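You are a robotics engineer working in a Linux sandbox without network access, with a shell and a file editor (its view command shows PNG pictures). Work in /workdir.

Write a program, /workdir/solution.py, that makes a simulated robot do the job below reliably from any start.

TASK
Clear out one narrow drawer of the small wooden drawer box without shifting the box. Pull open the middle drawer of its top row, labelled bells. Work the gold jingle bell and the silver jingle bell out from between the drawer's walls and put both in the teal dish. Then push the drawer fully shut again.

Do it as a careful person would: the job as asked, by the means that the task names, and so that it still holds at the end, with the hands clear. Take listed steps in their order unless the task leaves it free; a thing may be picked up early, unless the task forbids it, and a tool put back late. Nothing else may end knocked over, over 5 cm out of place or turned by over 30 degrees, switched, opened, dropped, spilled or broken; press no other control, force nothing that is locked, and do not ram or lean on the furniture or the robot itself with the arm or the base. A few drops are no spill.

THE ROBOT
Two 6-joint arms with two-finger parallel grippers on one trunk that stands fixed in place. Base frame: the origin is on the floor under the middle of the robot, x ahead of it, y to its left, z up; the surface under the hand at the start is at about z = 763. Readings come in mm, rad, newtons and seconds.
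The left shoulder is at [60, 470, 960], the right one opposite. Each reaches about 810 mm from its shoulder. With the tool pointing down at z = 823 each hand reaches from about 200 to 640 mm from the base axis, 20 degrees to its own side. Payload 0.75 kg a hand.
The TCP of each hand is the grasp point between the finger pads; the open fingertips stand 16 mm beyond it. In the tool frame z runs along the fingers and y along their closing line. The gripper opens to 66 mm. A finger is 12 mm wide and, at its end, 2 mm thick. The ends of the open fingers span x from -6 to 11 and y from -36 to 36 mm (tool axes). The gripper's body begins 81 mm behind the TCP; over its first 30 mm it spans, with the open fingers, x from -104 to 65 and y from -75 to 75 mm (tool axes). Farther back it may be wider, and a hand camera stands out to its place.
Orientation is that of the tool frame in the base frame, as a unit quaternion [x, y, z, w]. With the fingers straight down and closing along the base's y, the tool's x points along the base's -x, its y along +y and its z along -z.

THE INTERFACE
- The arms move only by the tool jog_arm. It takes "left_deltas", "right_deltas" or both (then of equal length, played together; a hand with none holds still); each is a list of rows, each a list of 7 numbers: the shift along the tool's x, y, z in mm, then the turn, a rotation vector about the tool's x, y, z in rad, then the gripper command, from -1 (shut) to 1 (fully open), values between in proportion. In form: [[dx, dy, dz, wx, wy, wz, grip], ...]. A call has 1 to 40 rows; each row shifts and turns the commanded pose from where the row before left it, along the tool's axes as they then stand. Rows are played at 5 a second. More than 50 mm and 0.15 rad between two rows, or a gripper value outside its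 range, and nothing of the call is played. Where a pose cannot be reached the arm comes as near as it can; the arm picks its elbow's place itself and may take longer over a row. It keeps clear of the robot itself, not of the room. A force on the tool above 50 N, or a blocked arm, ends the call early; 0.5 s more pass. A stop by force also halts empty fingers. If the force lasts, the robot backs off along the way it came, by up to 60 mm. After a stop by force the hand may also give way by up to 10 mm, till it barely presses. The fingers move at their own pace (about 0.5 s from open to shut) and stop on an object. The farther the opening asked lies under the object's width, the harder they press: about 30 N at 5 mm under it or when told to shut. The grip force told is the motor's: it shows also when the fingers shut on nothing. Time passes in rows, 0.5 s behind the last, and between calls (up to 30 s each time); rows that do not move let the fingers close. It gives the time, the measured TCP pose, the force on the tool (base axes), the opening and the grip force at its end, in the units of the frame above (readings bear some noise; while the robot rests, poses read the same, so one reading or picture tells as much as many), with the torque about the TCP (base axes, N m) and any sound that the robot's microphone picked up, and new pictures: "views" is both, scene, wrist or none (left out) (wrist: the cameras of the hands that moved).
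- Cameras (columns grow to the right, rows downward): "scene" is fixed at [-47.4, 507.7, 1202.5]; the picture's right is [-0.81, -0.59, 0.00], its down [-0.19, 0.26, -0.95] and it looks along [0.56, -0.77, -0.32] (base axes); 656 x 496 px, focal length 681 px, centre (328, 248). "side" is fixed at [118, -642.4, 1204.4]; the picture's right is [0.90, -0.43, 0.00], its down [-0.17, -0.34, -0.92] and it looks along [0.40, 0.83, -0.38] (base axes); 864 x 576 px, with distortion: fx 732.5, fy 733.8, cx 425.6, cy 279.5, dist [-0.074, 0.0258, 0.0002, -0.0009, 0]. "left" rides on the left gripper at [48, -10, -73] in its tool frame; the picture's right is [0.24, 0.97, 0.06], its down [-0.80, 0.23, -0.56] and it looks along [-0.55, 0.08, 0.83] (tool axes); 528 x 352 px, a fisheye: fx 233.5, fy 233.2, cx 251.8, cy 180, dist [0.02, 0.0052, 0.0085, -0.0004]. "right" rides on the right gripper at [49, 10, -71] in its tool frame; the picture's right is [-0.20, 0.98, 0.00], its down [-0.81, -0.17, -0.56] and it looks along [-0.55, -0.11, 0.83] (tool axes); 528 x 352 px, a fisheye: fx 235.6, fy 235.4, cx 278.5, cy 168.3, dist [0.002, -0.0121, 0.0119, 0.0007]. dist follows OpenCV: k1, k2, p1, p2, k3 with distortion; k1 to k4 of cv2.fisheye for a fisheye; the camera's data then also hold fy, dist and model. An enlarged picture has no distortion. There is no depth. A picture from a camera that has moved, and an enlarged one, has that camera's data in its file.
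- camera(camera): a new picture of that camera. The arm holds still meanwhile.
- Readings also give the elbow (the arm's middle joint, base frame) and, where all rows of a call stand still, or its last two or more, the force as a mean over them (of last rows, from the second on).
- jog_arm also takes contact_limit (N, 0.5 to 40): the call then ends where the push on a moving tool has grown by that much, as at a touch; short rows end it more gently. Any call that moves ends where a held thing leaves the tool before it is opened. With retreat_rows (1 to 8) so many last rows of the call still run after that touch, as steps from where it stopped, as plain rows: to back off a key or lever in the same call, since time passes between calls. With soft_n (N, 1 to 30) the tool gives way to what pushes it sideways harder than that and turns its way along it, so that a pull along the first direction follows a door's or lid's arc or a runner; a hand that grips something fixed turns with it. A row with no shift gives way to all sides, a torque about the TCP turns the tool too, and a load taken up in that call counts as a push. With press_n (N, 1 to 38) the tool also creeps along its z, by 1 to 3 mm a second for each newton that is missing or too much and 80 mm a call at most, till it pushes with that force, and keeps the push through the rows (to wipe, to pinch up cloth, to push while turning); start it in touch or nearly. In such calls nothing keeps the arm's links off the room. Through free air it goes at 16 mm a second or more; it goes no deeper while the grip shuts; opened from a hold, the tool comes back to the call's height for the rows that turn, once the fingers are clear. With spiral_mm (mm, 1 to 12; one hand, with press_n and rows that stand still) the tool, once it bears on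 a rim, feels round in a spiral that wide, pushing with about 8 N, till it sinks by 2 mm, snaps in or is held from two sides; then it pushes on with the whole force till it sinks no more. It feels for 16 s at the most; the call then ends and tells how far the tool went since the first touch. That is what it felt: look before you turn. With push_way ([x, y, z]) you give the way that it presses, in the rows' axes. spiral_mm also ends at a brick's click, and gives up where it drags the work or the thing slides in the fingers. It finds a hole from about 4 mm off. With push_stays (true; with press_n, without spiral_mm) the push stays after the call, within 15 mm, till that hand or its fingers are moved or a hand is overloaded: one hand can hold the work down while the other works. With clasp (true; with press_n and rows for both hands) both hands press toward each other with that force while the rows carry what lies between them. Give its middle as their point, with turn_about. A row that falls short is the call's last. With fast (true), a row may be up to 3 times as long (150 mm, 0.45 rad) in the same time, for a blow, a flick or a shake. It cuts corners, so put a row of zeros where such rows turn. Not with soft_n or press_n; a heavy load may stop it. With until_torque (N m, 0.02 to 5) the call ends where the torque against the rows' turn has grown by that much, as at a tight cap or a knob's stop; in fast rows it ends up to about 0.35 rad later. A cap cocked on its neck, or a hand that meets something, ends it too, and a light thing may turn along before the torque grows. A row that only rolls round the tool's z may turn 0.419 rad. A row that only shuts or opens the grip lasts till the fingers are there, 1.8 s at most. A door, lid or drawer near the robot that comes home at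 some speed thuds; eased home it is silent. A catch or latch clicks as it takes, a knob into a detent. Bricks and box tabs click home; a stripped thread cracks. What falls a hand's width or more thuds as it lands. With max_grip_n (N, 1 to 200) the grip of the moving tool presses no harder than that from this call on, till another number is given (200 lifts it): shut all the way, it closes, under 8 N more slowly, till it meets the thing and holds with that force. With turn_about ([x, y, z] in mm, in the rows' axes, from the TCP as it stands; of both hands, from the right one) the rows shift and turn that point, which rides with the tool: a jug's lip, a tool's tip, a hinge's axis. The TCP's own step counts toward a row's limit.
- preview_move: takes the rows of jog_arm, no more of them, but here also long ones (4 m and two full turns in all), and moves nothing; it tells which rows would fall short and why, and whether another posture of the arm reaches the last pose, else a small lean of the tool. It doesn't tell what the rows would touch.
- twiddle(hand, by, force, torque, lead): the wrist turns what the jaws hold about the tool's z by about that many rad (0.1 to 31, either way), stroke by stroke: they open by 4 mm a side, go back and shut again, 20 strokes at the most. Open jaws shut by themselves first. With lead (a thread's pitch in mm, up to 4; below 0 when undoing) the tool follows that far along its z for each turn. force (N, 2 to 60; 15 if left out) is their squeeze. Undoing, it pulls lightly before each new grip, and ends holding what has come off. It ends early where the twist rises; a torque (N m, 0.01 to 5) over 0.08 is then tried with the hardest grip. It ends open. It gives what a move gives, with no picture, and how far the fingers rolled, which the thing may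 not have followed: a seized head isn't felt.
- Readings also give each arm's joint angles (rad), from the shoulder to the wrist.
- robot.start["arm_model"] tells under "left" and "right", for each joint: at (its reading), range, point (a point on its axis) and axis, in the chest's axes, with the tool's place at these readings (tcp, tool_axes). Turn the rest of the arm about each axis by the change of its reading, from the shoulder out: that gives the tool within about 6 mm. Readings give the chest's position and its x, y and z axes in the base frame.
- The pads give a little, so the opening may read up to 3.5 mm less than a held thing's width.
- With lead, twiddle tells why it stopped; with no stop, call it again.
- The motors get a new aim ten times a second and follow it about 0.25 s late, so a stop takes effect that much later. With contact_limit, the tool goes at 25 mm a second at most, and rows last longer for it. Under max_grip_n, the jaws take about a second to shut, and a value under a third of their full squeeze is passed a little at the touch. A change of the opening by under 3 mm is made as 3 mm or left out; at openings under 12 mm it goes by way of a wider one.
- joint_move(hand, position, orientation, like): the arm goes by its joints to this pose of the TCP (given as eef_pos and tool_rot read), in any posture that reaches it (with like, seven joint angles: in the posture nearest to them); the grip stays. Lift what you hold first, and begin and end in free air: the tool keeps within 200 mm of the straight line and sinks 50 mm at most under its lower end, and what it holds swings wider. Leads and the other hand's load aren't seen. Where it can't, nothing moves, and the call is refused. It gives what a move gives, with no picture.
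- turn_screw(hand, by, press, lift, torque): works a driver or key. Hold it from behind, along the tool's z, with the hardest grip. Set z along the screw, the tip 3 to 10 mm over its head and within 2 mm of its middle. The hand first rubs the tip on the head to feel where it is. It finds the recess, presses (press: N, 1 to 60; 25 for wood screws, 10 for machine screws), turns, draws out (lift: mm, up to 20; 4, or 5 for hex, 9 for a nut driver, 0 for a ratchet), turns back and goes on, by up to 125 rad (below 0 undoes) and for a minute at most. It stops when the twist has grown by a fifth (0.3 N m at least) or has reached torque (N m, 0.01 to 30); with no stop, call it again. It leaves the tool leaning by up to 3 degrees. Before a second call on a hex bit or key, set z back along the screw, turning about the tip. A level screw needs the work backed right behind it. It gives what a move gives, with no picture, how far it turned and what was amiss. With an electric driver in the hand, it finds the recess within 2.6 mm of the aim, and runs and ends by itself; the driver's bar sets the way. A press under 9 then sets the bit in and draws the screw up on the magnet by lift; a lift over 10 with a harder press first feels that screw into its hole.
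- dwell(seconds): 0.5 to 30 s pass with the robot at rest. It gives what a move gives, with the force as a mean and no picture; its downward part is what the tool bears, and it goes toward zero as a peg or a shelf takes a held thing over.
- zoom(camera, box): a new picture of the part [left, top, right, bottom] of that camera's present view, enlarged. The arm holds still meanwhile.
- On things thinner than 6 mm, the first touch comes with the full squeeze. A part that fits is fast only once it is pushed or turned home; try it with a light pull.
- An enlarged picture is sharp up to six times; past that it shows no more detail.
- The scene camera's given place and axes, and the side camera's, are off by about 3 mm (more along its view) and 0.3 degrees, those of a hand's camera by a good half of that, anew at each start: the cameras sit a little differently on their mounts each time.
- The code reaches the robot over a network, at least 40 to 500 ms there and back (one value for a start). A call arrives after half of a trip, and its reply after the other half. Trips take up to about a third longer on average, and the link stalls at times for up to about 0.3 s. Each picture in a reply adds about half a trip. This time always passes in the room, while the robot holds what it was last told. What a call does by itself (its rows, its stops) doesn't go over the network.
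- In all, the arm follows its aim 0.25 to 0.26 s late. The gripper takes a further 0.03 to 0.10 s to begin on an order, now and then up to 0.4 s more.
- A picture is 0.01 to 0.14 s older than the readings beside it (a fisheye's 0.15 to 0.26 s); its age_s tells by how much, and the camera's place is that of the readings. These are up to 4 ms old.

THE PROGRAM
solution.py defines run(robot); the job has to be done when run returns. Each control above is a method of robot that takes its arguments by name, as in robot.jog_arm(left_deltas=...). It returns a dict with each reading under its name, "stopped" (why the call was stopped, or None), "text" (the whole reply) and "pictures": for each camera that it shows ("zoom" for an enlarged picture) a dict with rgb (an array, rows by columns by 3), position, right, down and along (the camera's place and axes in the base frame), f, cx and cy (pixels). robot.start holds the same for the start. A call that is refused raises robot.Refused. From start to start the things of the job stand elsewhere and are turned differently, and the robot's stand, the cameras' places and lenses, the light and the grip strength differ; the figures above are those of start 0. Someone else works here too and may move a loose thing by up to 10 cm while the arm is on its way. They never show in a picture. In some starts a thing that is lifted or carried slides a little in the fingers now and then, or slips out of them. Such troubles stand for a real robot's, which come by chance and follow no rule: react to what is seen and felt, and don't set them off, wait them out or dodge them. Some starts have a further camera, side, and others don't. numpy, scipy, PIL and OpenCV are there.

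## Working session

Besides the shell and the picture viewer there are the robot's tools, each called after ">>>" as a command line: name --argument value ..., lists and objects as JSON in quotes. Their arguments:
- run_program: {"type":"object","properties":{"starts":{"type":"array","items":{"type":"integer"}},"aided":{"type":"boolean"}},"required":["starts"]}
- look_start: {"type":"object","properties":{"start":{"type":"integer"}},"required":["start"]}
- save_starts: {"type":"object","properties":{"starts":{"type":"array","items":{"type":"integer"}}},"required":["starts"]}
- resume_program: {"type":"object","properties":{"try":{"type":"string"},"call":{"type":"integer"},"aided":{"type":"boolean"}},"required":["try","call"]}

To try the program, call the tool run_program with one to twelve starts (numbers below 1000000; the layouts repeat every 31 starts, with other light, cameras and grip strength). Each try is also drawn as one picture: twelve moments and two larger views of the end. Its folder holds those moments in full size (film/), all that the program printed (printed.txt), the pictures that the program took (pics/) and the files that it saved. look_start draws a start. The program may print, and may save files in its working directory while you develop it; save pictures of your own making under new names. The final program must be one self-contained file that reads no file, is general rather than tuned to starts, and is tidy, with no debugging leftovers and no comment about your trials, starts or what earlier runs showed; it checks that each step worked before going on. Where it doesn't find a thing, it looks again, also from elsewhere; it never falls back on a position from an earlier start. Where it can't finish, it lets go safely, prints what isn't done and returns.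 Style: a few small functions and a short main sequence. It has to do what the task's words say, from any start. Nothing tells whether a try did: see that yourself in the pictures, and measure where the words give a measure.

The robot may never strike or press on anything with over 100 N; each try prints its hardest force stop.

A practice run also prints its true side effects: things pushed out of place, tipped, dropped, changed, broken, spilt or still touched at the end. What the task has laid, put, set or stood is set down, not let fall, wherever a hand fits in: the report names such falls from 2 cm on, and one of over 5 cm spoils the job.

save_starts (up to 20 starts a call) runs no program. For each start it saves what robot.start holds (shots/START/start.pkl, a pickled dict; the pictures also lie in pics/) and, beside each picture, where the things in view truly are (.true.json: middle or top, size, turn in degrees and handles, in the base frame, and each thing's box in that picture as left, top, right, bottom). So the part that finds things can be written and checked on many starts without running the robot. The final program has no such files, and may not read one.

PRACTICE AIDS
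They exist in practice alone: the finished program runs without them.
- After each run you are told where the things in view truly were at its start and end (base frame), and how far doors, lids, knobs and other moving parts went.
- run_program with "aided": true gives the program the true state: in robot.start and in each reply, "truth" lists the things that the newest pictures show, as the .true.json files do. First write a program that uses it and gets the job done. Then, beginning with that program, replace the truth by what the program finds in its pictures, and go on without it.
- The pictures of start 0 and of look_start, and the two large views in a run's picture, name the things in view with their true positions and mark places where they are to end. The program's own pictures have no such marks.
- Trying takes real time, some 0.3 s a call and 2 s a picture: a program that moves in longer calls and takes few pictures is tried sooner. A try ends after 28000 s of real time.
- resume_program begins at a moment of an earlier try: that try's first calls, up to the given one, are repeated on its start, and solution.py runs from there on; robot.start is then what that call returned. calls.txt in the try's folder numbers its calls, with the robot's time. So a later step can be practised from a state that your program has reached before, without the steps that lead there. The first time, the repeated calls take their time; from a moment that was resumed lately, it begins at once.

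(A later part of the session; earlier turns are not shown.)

```bash
cd /workdir && ls runs | tail -8; grep -vE '^  (move|sight)' runs/012_start26/out.txt | cut -c1-260
```

```text
008_start48
009_start20
009_start8
010_start0
011_start2
011_start26
012_start2
012_start26
  find 122 [575.6  -4.8 839.2]
  label contrast 0.47 slide 0.2
   TRUTH #32 bell [59.1 -0.3  0. ] 0.0 sort [-102.8 -166.6  -71. ] 0 smal [ 69.1   0.2 -21. ] 0
   TRUTH #37 bell [59.1 -0.3  0. ] 0.0 sort [-102.8 -166.6  -71. ] 0 smal [ 69.1   0.2 -21. ] 0
  grip 0 15.1 33.2
   TRUTH #47 bell [59.1  0.7  0. ] -0.0 sort [-102.8 -166.6  -71. ] 0 smal [ 69.1   0.2 -21. ] 0
   TRUTH #48 bell [-20.    0.7   0. ] 78.6 sort [-102.8 -166.6  -71. ] 0 smal [ 69.1   0.2 -21. ] 0
   TRUTH #49 bell [-35.1   1.    0. ] 94.4 sort [-102.8 -166.6  -71. ] 0 smal [ 69.1   0.2 -21. ] 0
  grip 36 36.0 0.0
   TRUTH #53 bell [-35.1   1.    0. ] 94.4 sort [-102.8 -166.6  -71. ] 0 smal [ 69.1   0.2 -21. ] 0
  label contrast 0.47 slide 94.6
   TRUTH #59 bell [-35.1   1.    0. ] 94.4 sort [-102.8 -166.6  -71. ] 0 jing [-33.9  -2.9  -6. ] 0 smal [ 69.1   0.2 -21. ] 0
  label contrast 0.48 slide 94.3
  dish 0.84 [-103.3 -167.   -59. ] 44.0 colour 0.39 0.33
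  dish 0.85 [-103.3 -167.   -59. ] 45.0 colour 0.45 0.37
  bells near [-103.3 -167.   -72.2] [-141.78, -154.88, -72.2, 7.12, 0.29] [-134.4, -193.12, -72.2, 7.0, 0.31] [-126.03, -133.62, -72.2, 7.38, 0.29] [-114.4, -204.12, -72.2, 9.25, 0.31] [-89.03, -205.0, -72.2, 8.0, 0.28] [-64.4, -150.12, -72.2, 7.0, 0.32]
   TRUTH #73 bell [-35.1   1.    0. ] 94.4 sort [-102.8 -166.6  -71. ] 0 jing [-33.9  -2.9  -6. ] 0 smal [ 69.1   0.2 -21. ] 0
  bells near [-45.3   0.   -7.2] [-84.53, -38.88, -7.2, 8.75, 0.3] [-57.15, 28.88, -7.2, 8.0, 1.39] [-32.65, -3.88, -7.2, 8.0, 1.15]
   TRUTH #81 bell [-35.1   1.    0. ] 94.4 jing [-58.5  29.9  -6. ] 0 sort [-102.8 -166.6  -71. ] 0 jing [-33.9  -2.9  -6. ] 0 smal [ 69.1   0.2 -21. ] 0
  plan right [-57.2  28.9  -7.2] merit -5.8 [ 19.9  19.9 128.9  -0.4   5.5] room 0.2
  plan right [-32.7  -3.9  -7.2] merit -2.5 [ 21.1   4.4 -38.4   1.3   4.5] room 6.0
  plan left [-57.2  28.9  -7.2] merit -10.8 [  18.3  -12.1 -145.5   -0.3    5.9] room -6.0
  plan left [-32.7  -3.9  -7.2] merit -4.1 [26.5 -9.6 37.1  1.6  4.8] room 3.5
  plan right [-115.3 -167.   -72.2] merit -0.3 [-16.   23.2  52.8  -0.4   4.5] room 6.2
  plan right [-115.3 -167.   -72.2] merit -0.2 [ -10.6   18.8 -144.4    1.3    3.5] room 6.9
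  plan left [-115.3 -167.   -72.2] merit -12.3 [50.   1.4  0.2  1.6  3.8] room -3.7
## grasp right [-32.7  -3.9  -7.2] merit -2.5
   TRUTH #92 bell [-35.1   1.    0. ] 94.4 jing [-58.5  29.9  -6. ] 0 sort [-102.8 -166.6  -71. ] 0 jing [-33.9  -2.9  -6. ] 0 smal [ 69.1   0.2 -21. ] 0
  grip 0 14.0 33.1
   TRUTH #93 bell [-35.1   1.    0. ] 94.3 jing [-57.5  29.9  -6. ] 0 sort [-102.8 -166.6  -71. ] 0 jing [-32.9  -2.9  -6. ] 0 smal [ 69.1   0.2 -21. ] 0
   TRUTH #95 bell [-35.1   1.    0. ] 94.3 jing [-57.5  29.9  -6. ] 0 sort [-102.8 -166.6  -71. ] 0 jing [-48.8 -24.7  59. ] 1 smal [ 69.1   0.2 -21. ] 0
  plan right [-115.3 -167.   -72.2] merit -0.2 [ -10.6   18.9 -144.4    1.3    3.5] room 6.9
  dish 0.45 [-101.3 -167.   -59. ] 45.0 colour 0.32 0.24
  dish 0.65 [-102.3 -167.   -59. ] 45.0 colour 0.31 0.23
   TRUTH #101 bell [-35.1   1.    0. ] 94.3 jing [-57.5  29.9  -6. ] 0 sort [-102.8 -166.6  -71. ] 0 jing [-113.8 -166.1  -68. ] 0 smal [ 69.1   0.2 -21. ] 0
  grip 27 27.0 0.0
   TRUTH #104 bell [-35.1   1.    0. ] 94.3 jing [-57.5  29.9  -6. ] 0 sort [-102.8 -166.6  -71. ] 0 jing [-113.8 -166.1  -72. ] 0 smal [ 69.1   0.2 -21. ] 0
  dish 0.85 [-101.3 -167.   -59. ] 45.0 colour 0.42 0.34
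  bells near [-101.3 -167.   -72.2] [-135.28, -190.88, -72.2, 7.62, 0.29] [-117.03, -203.0, -72.2, 9.88, 0.3] [-113.03, -166.38, -72.2, 7.88, 1.2] [-73.28, -139.38, -72.2, 8.25, 0.3] [-63.65, -152.12, -72.2, 7.0, 0.33]
   TRUTH #113 bell [-35.1   1.    0. ] 94.3 jing [-57.5  29.9  -6. ] 0 sort [-102.8 -166.6  -71. ] 0 jing [-113.8 -166.1  -72. ] 0 smal [ 69.1   0.2 -21. ] 0
  bells near [-45.3   0.   -7.2] [-83.53, -35.88, -7.2, 8.62, 0.3] [-57.03, 28.62, -7.2, 8.0, 1.38] [-14.4, 34.12, -7.2, 7.12, 0.27]
   TRUTH #121 bell [-35.1   1.    0. ] 94.3 jing [-57.5  29.9  -6. ] 0 sort [-102.8 -166.6  -71. ] 0 jing [-113.8 -166.1  -72. ] 0 smal [ 69.1   0.2 -21. ] 0
  plan right [-57.   28.6  -7.2] merit -5.7 [ 20.   19.9 128.8  -0.8   5.6] room 0.3
  plan left [-57.   28.6  -7.2] merit -10.9 [  18.6  -12.7 -145.6   -0.2    5.9] room -6.0
  plan right [ -85.3 -167.   -72.2] merit -0.8 [  21.4  -18.9 -141.2   -0.8    4.6] room 4.5
## grasp right [-57.   28.6  -7.2] merit -5.7
   TRUTH #133 bell [-35.1   1.    0. ] 94.4 jing [-58.5  29.9  -6. ] 0 sort [-102.8 -166.6  -71. ] 0 jing [-113.8 -166.1  -72. ] 0 smal [ 69.1   0.2 -21. ] 0
  grip 0 14.4 32.6
   TRUTH #134 bell [-34.1   1.    0. ] 92.6 jing [-57.6  30.9  -6. ] 1 sort [-102.8 -166.6  -71. ] 0 jing [-113.8 -166.1  -72. ] 0 smal [ 69.1   0.2 -21. ] 0
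   TRUTH #137 bell [-34.1   1.    0. ] 92.6 jing [-56.7  -6.1  62. ] 1 sort [-102.8 -166.6  -71. ] 0 jing [-113.8 -166.1  -72. ] 0 smal [ 69.1   0.2 -21. ] 0
  plan right [ -85.3 -167.   -72.2] merit -0.8 [  21.4  -18.9 -141.2   -0.8    4.6] room 4.5
  dish 0.50 [-101.3 -167.   -59. ] 45.0 colour -0.16 -1.17
  dish 0.50 [-101.3 -168.   -59. ] 45.0 colour 0.20 -0.01
   TRUTH #143 bell [-34.1   1.    0. ] 92.6 jing [ -85.8 -166.7  -69. ] 0 sort [-102.8 -166.6  -71. ] 0 jing [-113.8 -166.1  -72. ] 0 smal [ 69.1   0.2 -21. ] 0
  grip 27 27.4 0.0
   TRUTH #146 bell [-34.1   1.    0. ] 92.6 jing [ -84.7 -167.7  -72. ] 0 sort [-102.8 -166.6  -71. ] 0 jing [-113.8 -166.1  -72. ] 0 smal [ 69.1   0.2 -21. ] 0
  dish 0.83 [-102.3 -167.   -59. ] 45.0 colour 0.41 0.35
  bells near [-102.3 -167.   -72.2] [-137.78, -186.38, -72.2, 7.62, 0.28] [-120.03, -130.12, -72.2, 7.0, 0.28] [-118.28, -202.25, -72.2, 9.75, 0.3] [-112.78, -166.38, -72.2, 8.0, 1.12] [-83.53, -167.75, -72.2, 8.0, 1.49] [-79.65, -135.0, -72.2, 10.12, 0.3]
   TRUTH #154 bell [-34.1   1.    0. ] 92.6 jing [ -84.7 -167.7  -72. ] 0 sort [-102.8 -166.6  -71. ] 0 jing [-113.8 -166.1  -72. ] 0 smal [ 69.1   0.2 -21. ] 0
  label contrast 0.45 slide 91.9
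   TRUTH #156 bell [-34.1   1.    0. ] 92.6 jing [ -84.7 -167.7  -72. ] 0 sort [-102.8 -166.6  -71. ] 0 jing [-113.8 -166.1  -72. ] 0 smal [ 69.1   0.2 -21. ] 0
   TRUTH #161 bell [-34.1   1.    0. ] 92.6 jing [ -84.7 -167.7  -72. ] 0 sort [-102.8 -166.6  -71. ] 0 jing [-113.8 -166.1  -72. ] 0 smal [ 69.1   0.2 -21. ] 0
  grip 0 15.1 33.1
   TRUTH #170 bell [-33.1   1.1   0. ] 92.6 jing [ -84.7 -167.7  -72. ] 0 sort [-102.8 -166.6  -71. ] 0 jing [-113.8 -166.1  -72. ] 0 smal [ 69.1   0.2 -21. ] 0
   TRUTH #171 bell [43.   0.9  0. ] 15.6 jing [ -84.7 -167.7  -72. ] 0 sort [-102.8 -166.6  -71. ] 0 jing [-113.8 -166.1  -72. ] 0 smal [ 69.1   0.2 -21. ] 0
   TRUTH #172 bell [59.1  0.7  0. ] -0.0 jing [ -84.7 -167.7  -72. ] 0 sort [-102.8 -166.6  -71. ] 0 jing [-113.8 -166.1  -72. ] 0 smal [ 69.    1.2 -21. ] 0
  grip 36 36.0 0.1
   TRUTH #176 bell [59.1  0.7  0. ] 0.0 jing [ -84.7 -167.7  -72. ] 0 sort [-102.8 -166.6  -71. ] 0 jing [-113.8 -166.1  -72. ] 0 smal [ 69.    1.2 -21. ] 0
  label contrast 0.47 slide 0.1
   TRUTH #182 bell [59.1  0.7  0. ] 0.0 jing [ -84.7 -167.7  -72. ] 0 sort [-102.8 -166.6  -71. ] 0 jing [-113.8 -166.1  -72. ] 0 smal [ 69.    1.2 -21. ] 0
```

View /workdir/runs/012_start26/film.png

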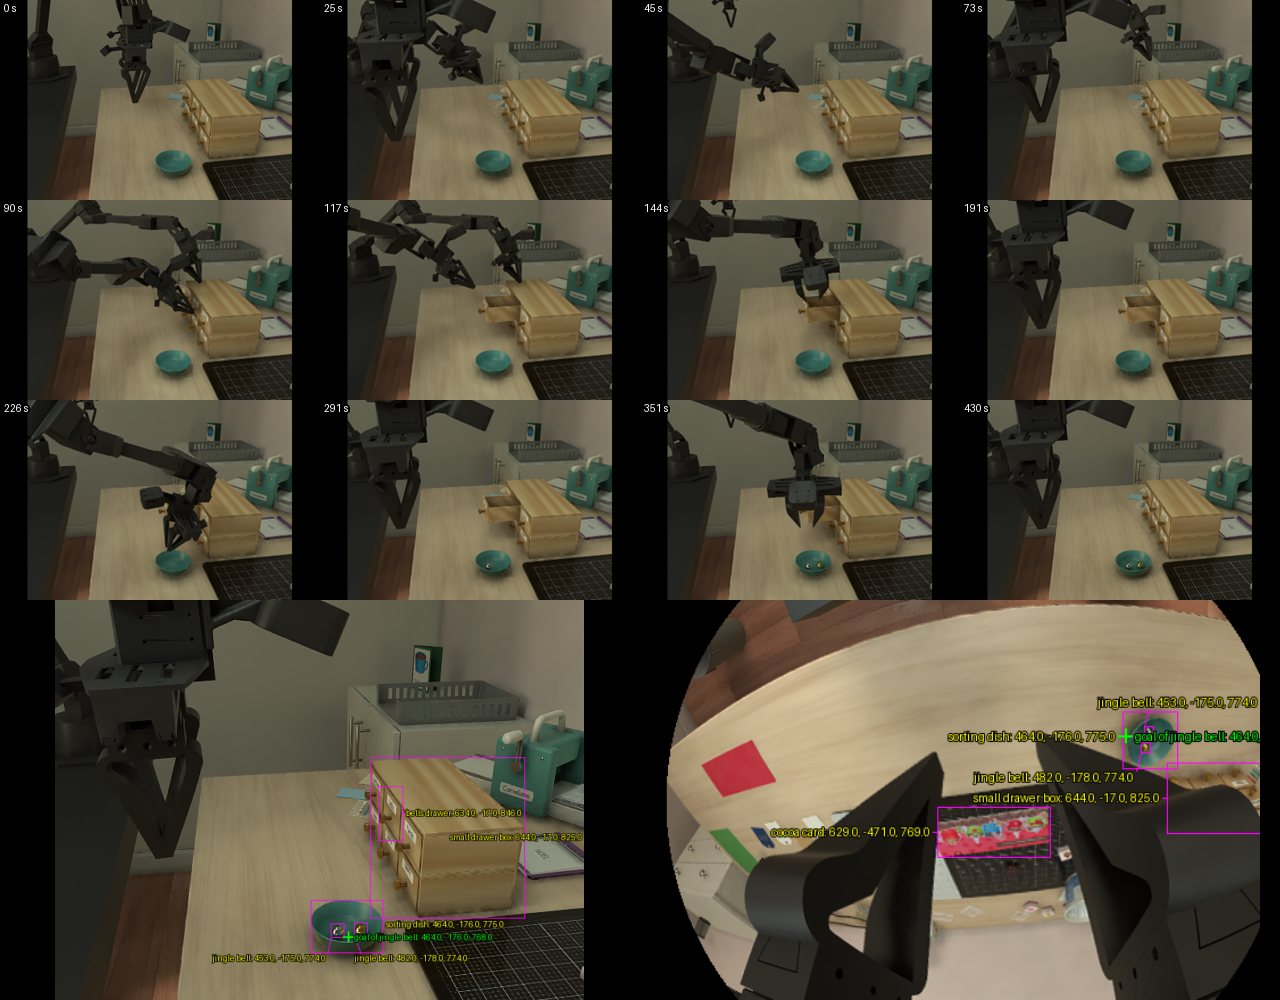

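>>> run_program --starts '[17,21,29,11,25,12,30,4]' --aided true

```text
start 17: the program ran to its end; ended at 288 s after 161 calls; force stops 0; side effects: none; picture: runs/013_start17/film.png
truly, at the start (base frame, mm): bells drawer middle [550.0, 793.0, 844.0], slid to 0.0 (shut 0.0, open 95.0); sorting dish middle [407.0, 597.0, 772.0], turned 1.0 degrees; small drawer box middle [560.0, 795.0, 824.0], turned -84.0 degrees; front of the card base middle [420.0, -192.0, 760.0], turned to -0.0 degrees (shut 0.0, open 178.0); folded red card base middle [420.0, -192.0, 760.0], turned -84.0 degrees; blank pulpboard tag middle [599.0, -31.0, 760.0], turned -80.0 degrees; cocoa card middle [619.0, 346.0, 768.0], turned -82.0 degrees; twine drawer middle [560.0, 701.0, 844.0], slid to 0.0 (shut 0.0, open 95.0); kraft pulpboard tag middle [636.0, -97.0, 760.0], turned -98.0 degrees; tag with a heart outline middle [614.0, -170.0, 760.0], turned -82.0 degrees; spare drawer middle [560.0, 701.0, 783.0], slid to 0.0 (shut 0.0, open 95.0); ink pad lid middle [688.0, 510.0, 772.0], turned -67.0 degrees; clear stamp block middle [644.0, 201.0, 773.0], turned -83.0 degrees; glass craft mat middle [693.0, 343.0, 763.0], turned -84.0 degrees; tag with embossing powder middle [633.0, -247.0, 760.0], turned -95.0 degrees; ink pad middle [747.0, 396.0, 774.0], turned -80.0 degrees
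truly, at the end (base frame, mm): bells drawer middle [543.0, 792.0, 844.0], slid to 0.0 (shut 0.0, open 95.0); jingle bell middle [402.0, 592.0, 773.0], turned 25.0 degrees; sorting dish middle [407.0, 597.0, 772.0], turned 1.0 degrees; jingle bell middle [417.0, 610.0, 772.0], turned -174.0 degrees; small drawer box middle [553.0, 794.0, 824.0], turned -82.0 degrees; front of the card base middle [420.0, -192.0, 760.0], turned to -0.0 degrees (shut 0.0, open 178.0); folded red card base middle [420.0, -192.0, 760.0], turned -84.0 degrees; twine spool middle [534.0, 713.0, 848.0], turned -81.0 degrees; twine drawer middle [556.0, 700.0, 844.0], slid to 0.0 (shut 0.0, open 95.0); cocoa card middle [619.0, 346.0, 768.0], turned -82.0 degrees
truly, parts that move: bells drawer slides from 0 (shut) to 95 (open) mm: 0 at the start, 0 to 94.4 on the way, 0 at the end; front of the card base turns from 0 (shut) to 178 (open) degrees: -0 at the start, -0 to -0 on the way, -0 at the end; twine drawer slides from 0 (shut) to 95 (open) mm: 0 at the start, 0 to 0 on the way, 0 at the end; spare drawer slides from 0 (shut) to 95 (open) mm: 0 at the start, 0 to 0 on the way, 0 at the end; gems drawer slides from 0 (shut) to 95 (open) mm: 0 at the start, 0 to 0 on the way, 0 at the end; pull tab slides from 0 (shut) to 12 (open) mm: 0 at the start, 0 to 0 on the way, 0 at the end; buttons drawer slides from 0 (shut) to 95 (open) mm: 0 at the start, 0 to 0 on the way, 0 at the end; foam drawer slides from 0 (shut) to 95 (open) mm: 0 at the start, 0 to 0 on the way, 0 at the end

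start 21: the program ran to its end; ended at 860 s after 398 calls; force stops 0; side effects: none; picture: runs/013_start21/film.png
truly, at the start (base frame, mm): bells drawer middle [622.0, 42.0, 845.0], slid to 0.0 (shut 0.0, open 95.0); sorting dish middle [445.0, -61.0, 773.0], turned 55.0 degrees; small drawer box middle [632.0, 41.0, 824.0], turned -94.0 degrees; buttons drawer middle [628.0, 135.0, 845.0], slid to 0.0 (shut 0.0, open 95.0); enamel dot backing film middle [567.0, 264.0, 761.0], turned -89.0 degrees; foam drawer middle [628.0, 135.0, 784.0], slid to 0.0 (shut 0.0, open 95.0); gems drawer middle [622.0, 42.0, 784.0], slid to 0.0 (shut 0.0, open 95.0); twine drawer middle [617.0, -51.0, 845.0], slid to 0.0 (shut 0.0, open 95.0); spare drawer middle [617.0, -51.0, 784.0], slid to 0.0 (shut 0.0, open 95.0); blue pulpboard tag middle [634.0, 347.0, 761.0], turned -96.0 degrees; cream pulpboard tag middle [655.0, 411.0, 761.0], turned -82.0 degrees; press crank middle [801.0, 276.0, 893.0], turned to 0.0 degrees (shut 0.0, open 1080.0)
truly, at the end (base frame, mm): bells drawer middle [532.0, 47.0, 845.0], slid to 89.8 (shut 0.0, open 95.0); jingle bell middle [438.0, -64.0, 774.0], turned 93.0 degrees; sorting dish middle [445.0, -61.0, 773.0], turned 55.0 degrees; jingle bell middle [519.0, 49.0, 841.0], turned 98.0 degrees; small drawer box middle [632.0, 41.0, 824.0], turned -94.0 degrees; cocoa card middle [613.0, -411.0, 768.0], turned -91.0 degrees; enamel dot backing film middle [567.0, 264.0, 761.0], turned -89.0 degrees
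truly, parts that move: bells drawer slides from 0 (shut) to 95 (open) mm: 0 at the start, 0 to 95 on the way, 89.8 at the end; buttons drawer slides from 0 (shut) to 95 (open) mm: 0 at the start, 0 to 0 on the way, 0 at the end; foam drawer slides from 0 (shut) to 95 (open) mm: 0 at the start, 0 to 0 on the way, 0 at the end; gems drawer slides from 0 (shut) to 95 (open) mm: 0 at the start, 0 to 0 on the way, 0 at the end; twine drawer slides from 0 (shut) to 95 (open) mm: 0 at the start, 0 to 0 on the way, 0 at the end; spare drawer slides from 0 (shut) to 95 (open) mm: 0 at the start, 0 to 0 on the way, 0 at the end; press crank turns from 0 (shut) to 1080 (open) degrees: 0 at the start, 0 to 0 on the way, 0 at the end; stamp press lid turns from 0 (shut) to 186 (open) degrees: -1.2 at the start, -1.2 to -1.2 on the way, -1.2 at the end

start 29: the program ran to its end; ended at 746 s after 432 calls; force stops 0; side effects: none; picture: runs/013_start29/film.png
truly, at the start (base frame, mm): bells drawer middle [639.0, 73.0, 848.0], slid to 0.0 (shut 0.0, open 95.0); sorting dish middle [442.0, -96.0, 777.0], turned -100.0 degrees; small drawer box middle [648.0, 72.0, 827.0], turned -96.0 degrees; twine drawer middle [628.0, -20.0, 848.0], slid to 0.0 (shut 0.0, open 95.0); spare drawer middle [628.0, -20.0, 787.0], slid to 0.0 (shut 0.0, open 95.0); buttons drawer middle [649.0, 166.0, 848.0], slid to 0.0 (shut 0.0, open 95.0); gems drawer middle [639.0, 73.0, 787.0], slid to 0.0 (shut 0.0, open 95.0); enamel dot backing film middle [609.0, 322.0, 764.0], turned -87.0 degrees; foam drawer middle [649.0, 166.0, 787.0], slid to 0.0 (shut 0.0, open 95.0); cocoa card middle [606.0, -379.0, 771.0], turned -94.0 degrees; ink pad lid middle [711.0, -234.0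, 776.0], turned -80.0 degrees
truly, at the end (base frame, mm): bells drawer middle [548.0, 81.0, 848.0], slid to 88.4 (shut 0.0, open 95.0); jingle bell middle [532.0, 83.0, 844.0], turned -49.0 degrees; sorting dish middle [443.0, -94.0, 777.0], turned -100.0 degrees; jingle bell middle [431.0, -93.0, 778.0], turned 27.0 degrees; small drawer box middle [646.0, 70.0, 827.0], turned -97.0 degrees; cocoa card middle [606.0, -379.0, 771.0], turned -94.0 degrees; clear stamp block middle [599.0, -525.0, 776.0], turned -96.0 degrees; pull tab middle [621.0, -457.0, 771.0], slid to -0.0 (shut 0.0, open 12.0); enamel dot backing film middle [609.0, 322.0, 764.0], turned -87.0 degrees
truly, parts that move: bells drawer slides from 0 (shut) to 95 (open) mm: 0 at the start, 0 to 95 on the way, 88.4 at the end; twine drawer slides from 0 (shut) to 95 (open) mm: 0 at the start, 0 to 0 on the way, 0 at the end; spare drawer slides from 0 (shut) to 95 (open) mm: 0 at the start, 0 to 0 on the way, 0 at the end; buttons drawer slides from 0 (shut) to 95 (open) mm: 0 at the start, 0 to 0 on the way, 0 at the end; gems drawer slides from 0 (shut) to 95 (open) mm: 0 at the start, 0 to 0 on the way, 0 at the end; foam drawer slides from 0 (shut) to 95 (open) mm: 0 at the start, 0 to 0 on the way, 0 at the end; pull tab slides from 0 (shut) to 12 (open) mm: -0 at the start, -0 to -0 on the way, -0 at the end; stamp press lid turns from 0 (shut) to 186 (open) degrees: -1.2 at the start, -1.2 to -1.2 on the way, -1.2 at the end

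start 11: the program ran to its end; ended at 197 s after 130 calls; force stops 0; side effects: none; picture: runs/013_start11/film.png
truly, at the start (base frame, mm): bells drawer middle [628.0, -65.0, 845.0], slid to 0.0 (shut 0.0, open 95.0); sorting dish middle [434.0, -176.0, 775.0], turned -69.0 degrees; small drawer box middle [638.0, -65.0, 825.0], turned -94.0 degrees; buttons drawer middle [635.0, 28.0, 845.0], slid to 0.0 (shut 0.0, open 95.0); twine drawer middle [622.0, -158.0, 845.0], slid to 0.0 (shut 0.0, open 95.0); foam drawer middle [635.0, 28.0, 784.0], slid to 0.0 (shut 0.0, open 95.0); blue pulpboard tag middle [564.0, 237.0, 762.0], turned -142.0 degrees; enamel dot backing film middle [613.0, 154.0, 761.0], turned -121.0 degrees; spare drawer middle [622.0, -158.0, 784.0], slid to 0.0 (shut 0.0, open 95.0); gems drawer middle [628.0, -65.0, 784.0], slid to 0.0 (shut 0.0, open 95.0)
truly, at the end (base frame, mm): bells drawer middle [534.0, -59.0, 845.0], slid to 94.9 (shut 0.0, open 95.0); jingle bell middle [570.0, -41.0, 841.0], turned 108.0 degrees; sorting dish middle [434.0, -176.0, 775.0], turned -69.0 degrees; jingle bell middle [421.0, -175.0, 774.0], turned 118.0 degrees; small drawer box middle [638.0, -66.0, 825.0], turned -94.0 degrees; cream pulpboard tag middle [580.0, 333.0, 762.0], turned -59.0 degrees
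truly, parts that move: bells drawer slides from 0 (shut) to 95 (open) mm: 0 at the start, 0 to 95 on the way, 94.9 at the end; buttons drawer slides from 0 (shut) to 95 (open) mm: 0 at the start, 0 to 0 on the way, 0 at the end; twine drawer slides from 0 (shut) to 95 (open) mm: 0 at the start, 0 to 0 on the way, 0 at the end; foam drawer slides from 0 (shut) to 95 (open) mm: 0 at the start, 0 to 0 on the way, 0 at the end; spare drawer slides from 0 (shut) to 95 (open) mm: 0 at the start, 0 to 0 on the way, 0 at the end; gems drawer slides from 0 (shut) to 95 (open) mm: 0 at the start, 0 to 0 on the way, 0 at the end; press crank turns from 0 (shut) to 1080 (open) degrees: 0 at the start, 0 to 0 on the way, 0 at the end; stamp press lid turns from 0 (shut) to 186 (open) degrees: -1.2 at the start, -1.2 to -1.2 on the way, -1.2 at the end

start 25: the program ran to its end; ended at 299 s after 171 calls; force stops 0; side effects: none; picture: runs/013_start25/film.png
truly, at the start (base frame, mm): bells drawer middle [604.0, -4.0, 843.0], slid to 0.0 (shut 0.0, open 95.0); sorting dish middle [430.0, -173.0, 771.0], turned 167.0 degrees; small drawer box middle [613.0, -3.0, 822.0], turned -86.0 degrees; buttons drawer middle [597.0, 89.0, 843.0], slid to 0.0 (shut 0.0, open 95.0); enamel dot backing film middle [531.0, 201.0, 759.0], turned -81.0 degrees; foam drawer middle [597.0, 89.0, 782.0], slid to 0.0 (shut 0.0, open 95.0); gems drawer middle [604.0, -4.0, 782.0], slid to 0.0 (shut 0.0, open 95.0); twine drawer middle [610.0, -97.0, 843.0], slid to 0.0 (shut 0.0, open 95.0); blue pulpboard tag middle [548.0, 310.0, 759.0], turned -83.0 degrees; spare drawer middle [610.0, -97.0, 782.0], slid to 0.0 (shut 0.0, open 95.0); cream pulpboard tag middle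 [562.0, 394.0, 759.0], turned -106.0 degrees
truly, at the end (base frame, mm): bells drawer middle [603.0, -4.0, 843.0], slid to 0.0 (shut 0.0, open 95.0); jingle bell middle [446.0, -168.0, 771.0], turned 148.0 degrees; sorting dish middle [430.0, -173.0, 771.0], turned 167.0 degrees; jingle bell middle [418.0, -172.0, 771.0], turned 164.0 degrees; small drawer box middle [612.0, -3.0, 822.0], turned -86.0 degrees; cream pulpboard tag middle [562.0, 394.0, 759.0], turned -106.0 degrees; blue pulpboard tag middle [548.0, 310.0, 759.0], turned -83.0 degrees; enamel dot backing film middle [531.0, 201.0, 759.0], turned -81.0 degrees
truly, parts that move: bells drawer slides from 0 (shut) to 95 (open) mm: 0 at the start, 0 to 95 on the way, 0 at the end; buttons drawer slides from 0 (shut) to 95 (open) mm: 0 at the start, 0 to 0 on the way, 0 at the end; foam drawer slides from 0 (shut) to 95 (open) mm: 0 at the start, 0 to 0 on the way, 0 at the end; gems drawer slides from 0 (shut) to 95 (open) mm: 0 at the start, 0 to 0 on the way, 0 at the end; twine drawer slides from 0 (shut) to 95 (open) mm: 0 at the start, 0 to 0 on the way, 0 at the end; spare drawer slides from 0 (shut) to 95 (open) mm: 0 at the start, 0 to 0 on the way, 0 at the end; press crank turns from 0 (shut) to 1080 (open) degrees: 0 at the start, 0 to 0 on the way, 0 at the end; stamp press lid turns from 0 (shut) to 186 (open) degrees: -1.2 at the start, -1.2 to -1.2 on the way, -1.2 at the end

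start 12: the program ran to its end; ended at 514 s after 229 calls; force stops 0; side effects: none; picture: runs/013_start12/film.png
truly, at the start (base frame, mm): bells drawer middle [600.0, 11.0, 845.0], slid to 0.0 (shut 0.0, open 95.0); sorting dish middle [423.0, -187.0, 774.0], turned 140.0 degrees; small drawer box middle [610.0, 11.0, 825.0], turned -88.0 degrees; twine drawer middle [604.0, -82.0, 845.0], slid to 0.0 (shut 0.0, open 95.0); spare drawer middle [604.0, -82.0, 784.0], slid to 0.0 (shut 0.0, open 95.0); gems drawer middle [600.0, 11.0, 784.0], slid to 0.0 (shut 0.0, open 95.0); buttons drawer middle [597.0, 104.0, 845.0], slid to 0.0 (shut 0.0, open 95.0); enamel dot backing film middle [527.0, 230.0, 761.0], turned -102.0 degrees; foam drawer middle [597.0, 104.0, 784.0], slid to 0.0 (shut 0.0, open 95.0)
truly, at the end (base frame, mm): bells drawer middle [601.0, 7.0, 845.0], slid to 0.0 (shut 0.0, open 95.0); jingle bell middle [410.0, -187.0, 773.0], turned -150.0 degrees; sorting dish middle [423.0, -187.0, 774.0], turned 140.0 degrees; jingle bell middle [449.0, -186.0, 774.0], turned -47.0 degrees; small drawer box middle [611.0, 8.0, 825.0], turned -87.0 degrees; blue pulpboard tag middle [531.0, 324.0, 761.0], turned -132.0 degrees; large enamel dot middle [510.0, 262.0, 763.0], turned -102.0 degrees; large enamel dot middle [521.0, 259.0, 763.0], turned -102.0 degrees; large enamel dot middle [533.0, 257.0, 763.0], turned -102.0 degrees; large enamel dot middle [544.0, 255.0, 763.0], turned -102.0 degrees; enamel dot backing film middle [527.0, 230.0, 761.0], turned -102.0 degrees; cream pulpboard tag middle [603.0, 397.0, 761.0], turned -103.0 degrees
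truly, parts that move: bells drawer slides from 0 (shut) to 95 (open) mm: 0 at the start, 0 to 95 on the way, 0 at the end; twine drawer slides from 0 (shut) to 95 (open) mm: 0 at the start, 0 to 0 on the way, 0 at the end; spare drawer slides from 0 (shut) to 95 (open) mm: 0 at the start, 0 to 0 on the way, 0 at the end; gems drawer slides from 0 (shut) to 95 (open) mm: 0 at the start, 0 to 0 on the way, 0 at the end; buttons drawer slides from 0 (shut) to 95 (open) mm: 0 at the start, 0 to 0 on the way, 0 at the end; foam drawer slides from 0 (shut) to 95 (open) mm: 0 at the start, 0 to 0 on the way, 0 at the end; stamp press lid turns from 0 (shut) to 186 (open) degrees: -1.2 at the start, -1.2 to -1.2 on the way, -1.2 at the end; press crank turns from 0 (shut) to 1080 (open) degrees: 0 at the start, 0 to 0 on the way, 0 at the end

start 30: the program ran to its end; ended at 297 s after 174 calls; force stops 0; side effects: none; picture: runs/013_start30/film.png
truly, at the start (base frame, mm): bells drawer middle [592.0, 2.0, 850.0], slid to 0.0 (shut 0.0, open 95.0); sorting dish middle [418.0, -149.0, 778.0], turned 94.0 degrees; small drawer box middle [602.0, 3.0, 830.0], turned -87.0 degrees; buttons drawer middle [586.0, 95.0, 850.0], slid to 0.0 (shut 0.0, open 95.0); foam drawer middle [586.0, 95.0, 789.0], slid to 0.0 (shut 0.0, open 95.0); enamel dot backing film middle [563.0, 212.0, 766.0], turned -61.0 degrees; gems drawer middle [592.0, 2.0, 789.0], slid to 0.0 (shut 0.0, open 95.0); twine drawer middle [598.0, -91.0, 850.0], slid to 0.0 (shut 0.0, open 95.0); blue pulpboard tag middle [571.0, 308.0, 767.0], turned -33.0 degrees; spare drawer middle [598.0, -91.0, 789.0], slid to 0.0 (shut 0.0, open 95.0)
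truly, at the end (base frame, mm): bells drawer middle [592.0, 3.0, 850.0], slid to 0.0 (shut 0.0, open 95.0); jingle bell middle [426.0, -155.0, 779.0], turned -172.0 degrees; sorting dish middle [418.0, -149.0, 778.0], turned 94.0 degrees; jingle bell middle [399.0, -146.0, 780.0], turned 74.0 degrees; small drawer box middle [601.0, 3.0, 830.0], turned -87.0 degrees; cream pulpboard tag middle [568.0, 380.0, 767.0], turned -82.0 degrees; blue pulpboard tag middle [571.0, 308.0, 767.0], turned -33.0 degrees; cocoa card middle [638.0, -449.0, 774.0], turned -85.0 degrees
truly, parts that move: bells drawer slides from 0 (shut) to 95 (open) mm: 0 at the start, 0 to 95 on the way, 0 at the end; buttons drawer slides from 0 (shut) to 95 (open) mm: 0 at the start, 0 to 0 on the way, 0 at the end; foam drawer slides from 0 (shut) to 95 (open) mm: 0 at the start, 0 to 0 on the way, 0 at the end; gems drawer slides from 0 (shut) to 95 (open) mm: 0 at the start, 0 to 0 on the way, 0 at the end; twine drawer slides from 0 (shut) to 95 (open) mm: 0 at the start, 0 to 0 on the way, 0 at the end; spare drawer slides from 0 (shut) to 95 (open) mm: 0 at the start, 0 to 0 on the way, 0 at the end; stamp press lid turns from 0 (shut) to 186 (open) degrees: -1.2 at the start, -1.2 to -1.2 on the way, -1.2 at the end; press crank turns from 0 (shut) to 1080 (open) degrees: 0 at the start, 0 to 0 on the way, 0 at the end

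start 4: the program ran to its end; ended at 365 s after 167 calls; force stops 0; side effects: none; picture: runs/013_start4/film.png
truly, at the start (base frame, mm): bells drawer middle [598.0, -27.0, 852.0], slid to 0.0 (shut 0.0, open 95.0); sorting dish middle [420.0, -218.0, 780.0], turned -161.0 degrees; small drawer box middle [608.0, -27.0, 831.0], turned -89.0 degrees; twine drawer middle [600.0, -120.0, 852.0], slid to 0.0 (shut 0.0, open 95.0); buttons drawer middle [596.0, 66.0, 852.0], slid to 0.0 (shut 0.0, open 95.0); spare drawer middle [600.0, -120.0, 791.0], slid to 0.0 (shut 0.0, open 95.0); large enamel dot middle [532.0, 236.0, 770.0], turned -102.0 degrees; enamel dot backing film middle [548.0, 203.0, 767.0], turned -102.0 degrees; large enamel dot middle [543.0, 233.0, 770.0], turned -102.0 degrees; foam drawer middle [596.0, 66.0, 791.0], slid to 0.0 (shut 0.0, open 95.0); blue pulpboard tag middle [502.0, 293.0, 768.0], turned -82.0 degrees; large enamel dot middle [555.0, 231.0, 770.0], turned -102.0 degrees; large enamel dot middle [566.0, 228.0, 770.0], turned -102.0 degrees; gems drawer middle [598.0, -27.0, 791.0], slid to 0.0 (shut 0.0, open 95.0); cream pulpboard tag middle [596.0, 332.0, 768.0], turned -80.0 degrees; ink pad lid middle [711.0, -321.0, 780.0], turned -72.0 degrees
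truly, at the end (base frame, mm): bells drawer middle [598.0, -25.0, 852.0], slid to 0.0 (shut 0.0, open 95.0); jingle bell middle [408.0, -215.0, 780.0], turned 123.0 degrees; sorting dish middle [420.0, -218.0, 780.0], turned -161.0 degrees; jingle bell middle [438.0, -217.0, 780.0], turned -138.0 degrees; small drawer box middle [607.0, -25.0, 831.0], turned -89.0 degrees; blue pulpboard tag middle [502.0, 293.0, 768.0], turned -82.0 degrees; large enamel dot middle [532.0, 236.0, 770.0], turned -102.0 degrees; large enamel dot middle [543.0, 233.0, 770.0], turned -102.0 degrees; cream pulpboard tag middle [596.0, 332.0, 768.0], turned -80.0 degrees; large enamel dot middle [555.0, 231.0, 770.0], turned -102.0 degrees; large enamel dot middle [566.0, 228.0, 770.0], turned -102.0 degrees
truly, parts that move: bells drawer slides from 0 (shut) to 95 (open) mm: 0 at the start, 0 to 95 on the way, 0 at the end; twine drawer slides from 0 (shut) to 95 (open) mm: 0 at the start, 0 to 0 on the way, 0 at the end; buttons drawer slides from 0 (shut) to 95 (open) mm: 0 at the start, 0 to 0 on the way, 0 at the end; spare drawer slides from 0 (shut) to 95 (open) mm: 0 at the start, 0 to 0 on the way, 0 at the end; foam drawer slides from 0 (shut) to 95 (open) mm: 0 at the start, 0 to 0 on the way, 0 at the end; gems drawer slides from 0 (shut) to 95 (open) mm: 0 at the start, 0 to 0 on the way, 0 at the end; press crank turns from 0 (shut) to 1080 (open) degrees: 0 at the start, 0 to 0 on the way, 0 at the end; stamp press lid turns from 0 (shut) to 186 (open) degrees: -1.2 at the start, -1.2 to -1.2 on the way, -1.2 at the end
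```

```bash
cd /workdir && cat > lg.sh <<'E'
#!/bin/bash
grep -vE '^  (move|sight|dish|label)' runs/$1/out.txt | sed -E 's/sort \[[^]]*\] [0-9]+ //; s/\[[^]]*, 0\.[23][0-9]?\] ?//g; s/ +/ /g' | awk '{k=$0; sub(/#[0-9]+/,"",k); if(k!=p)print; p=k}' | cut -c1-200
E
chmod +x lg.sh; ./lg.sh 013_start21 | sed -n 8,75p
```

```text
 TRUTH #50 bell [-37.1 0.7 0. ] 95.0 smal [ 68.2 -0. -21. ] 0
 TRUTH #56 bell [-37.1 0.7 0. ] 95.0 jing [-46.1 17.2 -4. ] 0 jing [-35.6 -23.3 -4. ] 0 smal [ 68.2 -0. -21. ] 0
 bells near [-110.6 -113. -72.2] 
 TRUTH #71 bell [-37.1 0.7 0. ] 95.0 jing [-46.1 17.2 -4. ] 0 jing [-35.6 -23.3 -4. ] 0 smal [ 68.2 -0. -21. ] 0
 bells near [-45.6 0. -7.2] [-43.76, 16.75, -7.2, 9.25, 1.38] [-33.01, -24.12, -7.2, 9.25, 1.26] 
 TRUTH #78 bell [-37.1 0.7 0. ] 95.0 jing [-46.1 17.2 -4. ] 0 jing [-35.6 -23.3 -4. ] 0 smal [ 68.2 -0. -21. ] 0
 plan left [-43.8 16.8 -7.2] merit -1.5 [ 8. -1.8 49.1 0.6 5.7] room 4.5
 plan left [-33. -24.1 -7.2] merit -2.3 [ 16.1 -1.7 -135.5 -0.7 4.3] room 5.6
 plan right [-43.8 16.8 -7.2] merit -6.3 [ 31.7 17. -42.6 2.8 5.4] room 1.3
 plan right [-33. -24.1 -7.2] merit -11.3 [ 28. 10.1 -20.9 0.6 5.7] room -6.1
 plan left [-122.6 -113. -72.2] merit -2.6 [ 18.9 17.4 -48.5 0.6 4.7] room 3.6
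 plan left [-122.6 -113. -72.2] merit -3.0 [ 21.2 9. 146.3 -0.7 3.3] room 1.9
 plan right [-122.6 -113. -72.2] merit -0.7 [ 13.3 -15.7 51.6 2.8 4.4] room 7.2
## grasp left [-43.8 16.8 -7.2] merit -1.5
 TRUTH #84 bell [-37.1 0.7 0. ] 94.8 jing [-45.1 17.2 -4. ] 0 jing [-34.6 -23.2 -4. ] 0 smal [ 68.2 -0. -21. ] 0
 grip 0 16.1 30.8
 TRUTH #85 bell [-35.1 0.8 0. ] 93.4 jing [-45.1 17.2 -4. ] 4 jing [-33.6 -23.2 -4. ] 0 smal [ 68.2 -0. -21. ] 0
 TRUTH #87 bell [-36.1 0.7 0. ] 94.0 jing [-52.6 24.8 63. ] 4 jing [-34.6 -23.2 -4. ] 0 smal [ 68.2 -0. -21. ] 0
 plan left [-122.6 -113. -72.2] merit -2.6 [ 19.1 17.4 -48.3 0.6 4.7] room 3.5
 TRUTH #93 bell [-36.1 0.7 0. ] 94.0 jing [-123.4 -113.7 -67. ] 21 jing [-34.6 -23.2 -4. ] 0 smal [ 68.2 -0. -21. ] 0
 grip 27 26.9 0.0
 TRUTH #96 bell [-36.1 0.7 0. ] 94.0 jing [-119.2 -116.5 -71. ] 0 jing [-34.6 -23.2 -4. ] 0 smal [ 68.2 -0. -21. ] 0
 bells near [-110.6 -113. -72.2] [-116.76, -117.12, -72.2, 9.0, 1.53] 
 TRUTH #105 bell [-36.1 0.7 0. ] 94.0 jing [-119.2 -116.5 -71. ] 0 jing [-34.6 -23.2 -4. ] 0 smal [ 68.2 -0. -21. ] 0
 bells near [-45.6 0. -7.2] [-32.63, -24.0, -7.2, 9.25, 1.26] 
 TRUTH #113 bell [-36.1 0.7 0. ] 94.0 jing [-119.2 -116.5 -71. ] 0 jing [-34.6 -23.2 -4. ] 0 smal [ 68.2 -0. -21. ] 0
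 plan left [-32.6 -24. -7.2] merit -2.4 [ 16.5 -1.6 -135.5 -0.8 4.3] room 5.6
 plan right [-32.6 -24. -7.2] merit -11.4 [28.5 3. -6.9 0.5 5.8] room -6.2
 plan left [-98.6 -97. -72.2] merit -6.3 [ 18.3 8.5 -131.5 -0.8 3.3] room 0.6
## grasp left [-32.6 -24. -7.2] merit -2.4
 TRUTH #120 bell [-36.1 0.7 0. ] 94.0 jing [-119.2 -116.5 -71. ] 0 jing [-34.6 -23.2 -4. ] 0 smal [ 68.2 -0. -21. ] 0
 grip 0 16.1 31.1
 TRUTH #121 bell [-34.1 0.9 0. ] 92.6 jing [-119.2 -116.5 -71. ] 0 jing [-34.6 -23.2 -4. ] 2 smal [ 68.2 -0. -21. ] 0
 TRUTH #123 bell [-35.1 0.8 0. ] 92.7 jing [-119.2 -116.5 -71. ] 0 jing [-51.6 -8.2 63. ] 3 smal [ 68.2 -0. -21. ] 0
 plan left [-98.6 -97. -72.2] merit -6.3 [ 18.3 8.5 -131.5 -0.8 3.3] room 0.6
 plan left [-45.6 0. -7.2] merit -1.1 [ 9.7 -6.9 -128. -0.8 3.3] room 4.7
 TRUTH #126 bell [-35.1 0.8 0. ] 92.7 jing [-119.2 -116.5 -71. ] 0 jing [-46.1 1.1 -3. ] 9 smal [ 68.2 -0. -21. ] 0
 grip 27 26.9 0.1
 TRUTH #129 bell [-35.1 0.8 0. ] 92.7 jing [-119.2 -116.5 -71. ] 0 jing [-48.2 2. -4. ] 0 smal [ 68.2 -0. -21. ] 0
 bells near [-110.6 -113. -72.2] [-116.76, -117.25, -72.2, 9.0, 1.52] 
 TRUTH #138 bell [-35.1 0.8 0. ] 92.7 jing [-119.2 -116.5 -71. ] 0 jing [-48.2 2. -4. ] 0 smal [ 68.2 -0. -21. ] 0
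 bells near [-45.6 0. -7.2] [-46.51, 1.0, -7.2, 9.0, 1.32] 
 TRUTH #146 bell [-35.1 0.8 0. ] 92.7 jing [-119.2 -116.5 -71. ] 0 jing [-48.2 2. -4. ] 0 smal [ 68.2 -0. -21. ] 0
 plan left [-46.5 1. -7.2] merit -1.0 [ 10.9 -12.9 53.2 0.2 6. ] room 6.1
 plan right [-46.5 1. -7.2] merit -6.3 [ 27.2 16.5 -39.3 0.9 5.2] room 0.1
 plan left [-98.6 -97. -72.2] merit -7.2 [ 23.3 29.2 -57.7 0.2 5. ] room -2.5
 plan right [-98.6 -97. -72.2] merit -2.2 [30.8 0.6 -7.4 0.9 4.2] room 2.3
## grasp left [-46.5 1. -7.2] merit -1.0
 TRUTH #152 bell [-35.1 0.8 0. ] 92.6 jing [-119.2 -116.5 -71. ] 0 jing [-48.2 2. -4. ] 0 smal [ 68.2 -0. -21. ] 0
 grip 0 16.4 31.0
 TRUTH #153 bell [-32. -0. 0.] 90.2 jing [-119.2 -116.5 -71. ] 0 jing [-46.1 0.1 -4. ] 1 smal [ 68.2 -0. -21. ] 0
 TRUTH #155 bell [-32. -0. 0.] 90.4 jing [-119.2 -116.5 -71. ] 0 jing [-50.3 20.9 62. ] 1 smal [ 68.2 -0. -21. ] 0
 plan left [-98.6 -97. -72.2] merit -7.2 [ 23.3 29.2 -57.7 0.2 5. ] room -2.5
 plan left [-45.6 0. -7.2] merit -0.6 [ 11.3 -13.6 46.2 0.2 5. ] room 5.2
 TRUTH #158 bell [-32. -0. 0.] 90.1 jing [-119.2 -116.5 -71. ] 0 jing [-46.1 0.1 -4. ] 2 smal [ 68.2 -0. -21. ] 0
 grip 27 27.3 0.1
 TRUTH #161 bell [-31. 0. 0.] 89.1 jing [-119.2 -116.5 -71. ] 0 jing [-46.1 0.1 -4. ] 0 smal [ 68.2 -0. -21. ] 0
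 bells near [-110.6 -113. -72.2] [-116.63, -117.12, -72.2, 9.0, 1.53] 
 TRUTH #170 bell [-31. 0. 0.] 89.1 jing [-119.2 -116.5 -71. ] 0 jing [-46.1 0.1 -4. ] 0 smal [ 68.2 -0. -21. ] 0
 bells near [-45.6 0. -7.2] [-43.76, -0.62, -7.2, 9.0, 1.33] 
 TRUTH #178 bell [-31. 0. 0.] 89.1 jing [-119.2 -116.5 -71. ] 0 jing [-46.1 0.1 -4. ] 0 smal [ 68.2 -0. -21. ] 0
 plan left [-43.8 -0.6 -7.2] merit -1.0 [ 11.5 -11. 48.8 0.2 6. ] room 6.1
 plan right [-43.8 -0.6 -7.2] merit -6.0 [ 27.7 14.7 -38.5 2.4 5.8] room 0.9
 plan left [-98.6 -97. -72.2] merit -7.2 [ 23.1 28.8 -57.8 0.3 5. ] room -2.5
 plan right [-98.6 -97. -72.2] merit -2.9 [31. 0.3 -9.8 2.4 4.8] room 1.3
## grasp left [-43.8 -0.6 -7.2] merit -1.0
 TRUTH #187 bell [-31. 0. 0.] 89.1 jing [-119.2 -116.5 -71. ] 0 jing [-46.1 0.1 -4. ] 0 smal [ 68.2 -0. -21. ] 0
 grip 0 16.4 30.6
```

```bash
cd /workdir && ./lg.sh 013_start11 | tail -32; echo; ./lg.sh 013_start29 | grep -E '##|grip|Not' | head -40
```

```text
 TRUTH #51 bell [-37. -0.5 -1. ] 95.0 smal [ 68.2 -0.2 -21. ] 0
 grip 36 36.0 0.1
 TRUTH #55 bell [-37. -0.5 -1. ] 95.0 smal [ 68.2 -0.2 -21. ] 0
 TRUTH #61 bell [-37. -0.5 -1. ] 95.0 jing [-1.4 20. -5. ] 0 jing [-33.6 -6.3 -5. ] 0 smal [ 68.2 -0.2 -21. ] 0
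 bells near [-128.6 -123. -72.2] 
 TRUTH #75 bell [-37. -0.5 -1. ] 95.0 jing [-1.4 20. -5. ] 0 jing [-33.6 -6.3 -5. ] 0 smal [ 68.2 -0.2 -21. ] 0
 bells near [-45.6 0. -7.2] [-32.44, -5.25, -7.2, 8.5, 1.14] [-0.07, 20.5, -7.2, 8.5, 1.04]
 TRUTH #81 bell [-37. -0.5 -1. ] 95.0 jing [-1.4 20. -5. ] 0 jing [-33.6 -6.3 -5. ] 0 smal [ 68.2 -0.2 -21. ] 0
 plan right [-32.4 -5.2 -7.2] merit -1.8 [ 12.1 -2.5 137.5 -0.4 4.7] room 5.2
 plan left [-32.4 -5.2 -7.2] merit -10.0 [ 37.5 -10. 39.8 3. 3.9] room -1.0
 plan right [-140.6 -123. -72.2] merit -0.1 [ 3.8 11.8 53.2 -0.4 3.7] room 8.3
 plan left [-140.6 -123. -72.2] merit -6.0 [ 47.3 3.2 -11.1 3. 2.9] room -0.2
## grasp right [-32.4 -5.2 -7.2] merit -1.8
 TRUTH #91 bell [-37. -0.5 -1. ] 95.0 jing [-1.4 20. -5. ] 0 jing [-33.6 -6.3 -5. ] 0 smal [ 68.2 -0.2 -21. ] 0
 grip 0 15.1 27.0
 TRUTH #92 bell [-36. -0.5 -1. ] 94.9 jing [-1.4 20. -5. ] 0 jing [-34.6 -6.4 -5. ] 4 smal [ 68.2 -0.2 -21. ] 0
 TRUTH #94 bell [-36. -0.5 -1. ] 94.9 jing [-1.4 20. -5. ] 0 jing [-48.1 -14.3 64. ] 4 smal [ 68.2 -0.2 -21. ] 0
 plan right [-140.6 -123. -72.2] merit -0.1 [ 3.8 11.8 53.2 -0.4 3.7] room 8.3
 TRUTH #100 bell [-36. -0.5 -1. ] 94.9 jing [-1.4 20. -5. ] 0 jing [-139.7 -123. -68. ] 4 smal [ 68.2 -0.2 -21. ] 0
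 grip 27 27.1 0.1
 TRUTH #103 bell [-36. -0.5 -1. ] 94.9 jing [-1.4 20. -5. ] 0 jing [-140.6 -124.1 -72. ] 0 smal [ 68.2 -0.2 -21. ] 0
 bells near [-127.6 -123. -72.2] [-139.44, -123.0, -72.2, 8.5, 1.28] 
 TRUTH #111 bell [-36. -0.5 -1. ] 94.9 jing [-1.4 20. -5. ] 0 jing [-140.6 -124.1 -72. ] 0 smal [ 68.2 -0.2 -21. ] 0
 bells near [-45.6 0. -7.2] [-84.07, 28.75, -7.2, 8.62, 0.41] [-0.19, 20.38, -7.2, 8.5, 1.06]
 TRUTH #117 bell [-36. -0.5 -1. ] 94.9 jing [-1.4 20. -5. ] 0 jing [-140.6 -124.1 -72. ] 0 smal [ 68.2 -0.2 -21. ] 0
 bells near [-170. -115. -77.2] [-139.12, -123.25, -77.2, 8.62, 1.21]
 TRUTH #123 bell [-36. -0.5 -1. ] 94.9 jing [-1.4 20. -5. ] 0 jing [-140.6 -124.1 -72. ] 0 smal [ 68.2 -0.2 -21. ] 0
 bells near [ -55. -115. -77.2] [-10.88, -92.5, -77.2, 7.0, 0.62] [5.38, -151.0, -77.2, 7.38, 0.41] [8.25, -131.5, -77.2, 8.75, 0.51] 
 TRUTH #129 bell [-36. -0.5 -1. ] 94.9 jing [-1.4 20. -5. ] 0 jing [-140.6 -124.1 -72. ] 0 smal [ 68.2 -0.2 -21. ] 0
 plan right [-10.9 -92.5 -77.2] merit -10.7 [12.4 -9.5 36.8 -0.9 5.7] room -5.8
 plan left [-10.9 -92.5 -77.2] merit -117.6 [ 49.8 1.4 -41.7 -0.3 3. ] room -10.4
Not done: a bell lies where the fingers do not fit

 grip 0 14.8 33.2
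 grip 36 36.0 0.0
## grasp left [-46.4 -27.4 -7.2] merit -1.1
 grip 0 16.8 33.1
 grip 27 26.7 0.0
## grasp left [-38.1 -9.1 -7.2] merit -1.1
 grip 0 16.5 32.9
 grip 27 26.1 0.1
## grasp left [-42.9 18.5 -7.2] merit -1.1
 grip 0 16.2 33.1
 grip 27 27.3 0.0
## grasp left [-44.9 -0.1 -7.2] merit -0.9
 grip 0 16.5 33.4
 grip 27 26.7 0.1
## grasp left [-46.4 0.2 -7.2] merit -0.9
 grip 0 16.8 32.8
 grip 27 26.4 0.0
## grasp left [-47.5 -1.4 -7.2] merit -0.9
 grip 0 16.8 32.5
 grip 27 27.0 0.0
## grasp left [-44.3 -0.8 -7.2] merit -0.9
 grip 0 16.8 32.8
 grip 27 26.7 0.1
## grasp left [-47.3 -0.5 -7.2] merit -1.0
 grip 0 16.8 33.3
 grip 27 26.4 0.2
## grasp left [-43.9 -1.6 -7.2] merit -0.9
 grip 0 16.8 33.5
 grip 27 26.7 0.0
## grasp left [-42.5 -1.9 -7.2] merit -0.8
 grip 0 16.8 33.2
 grip 27 26.7 0.0
Not done: not both bells are in the dish
```

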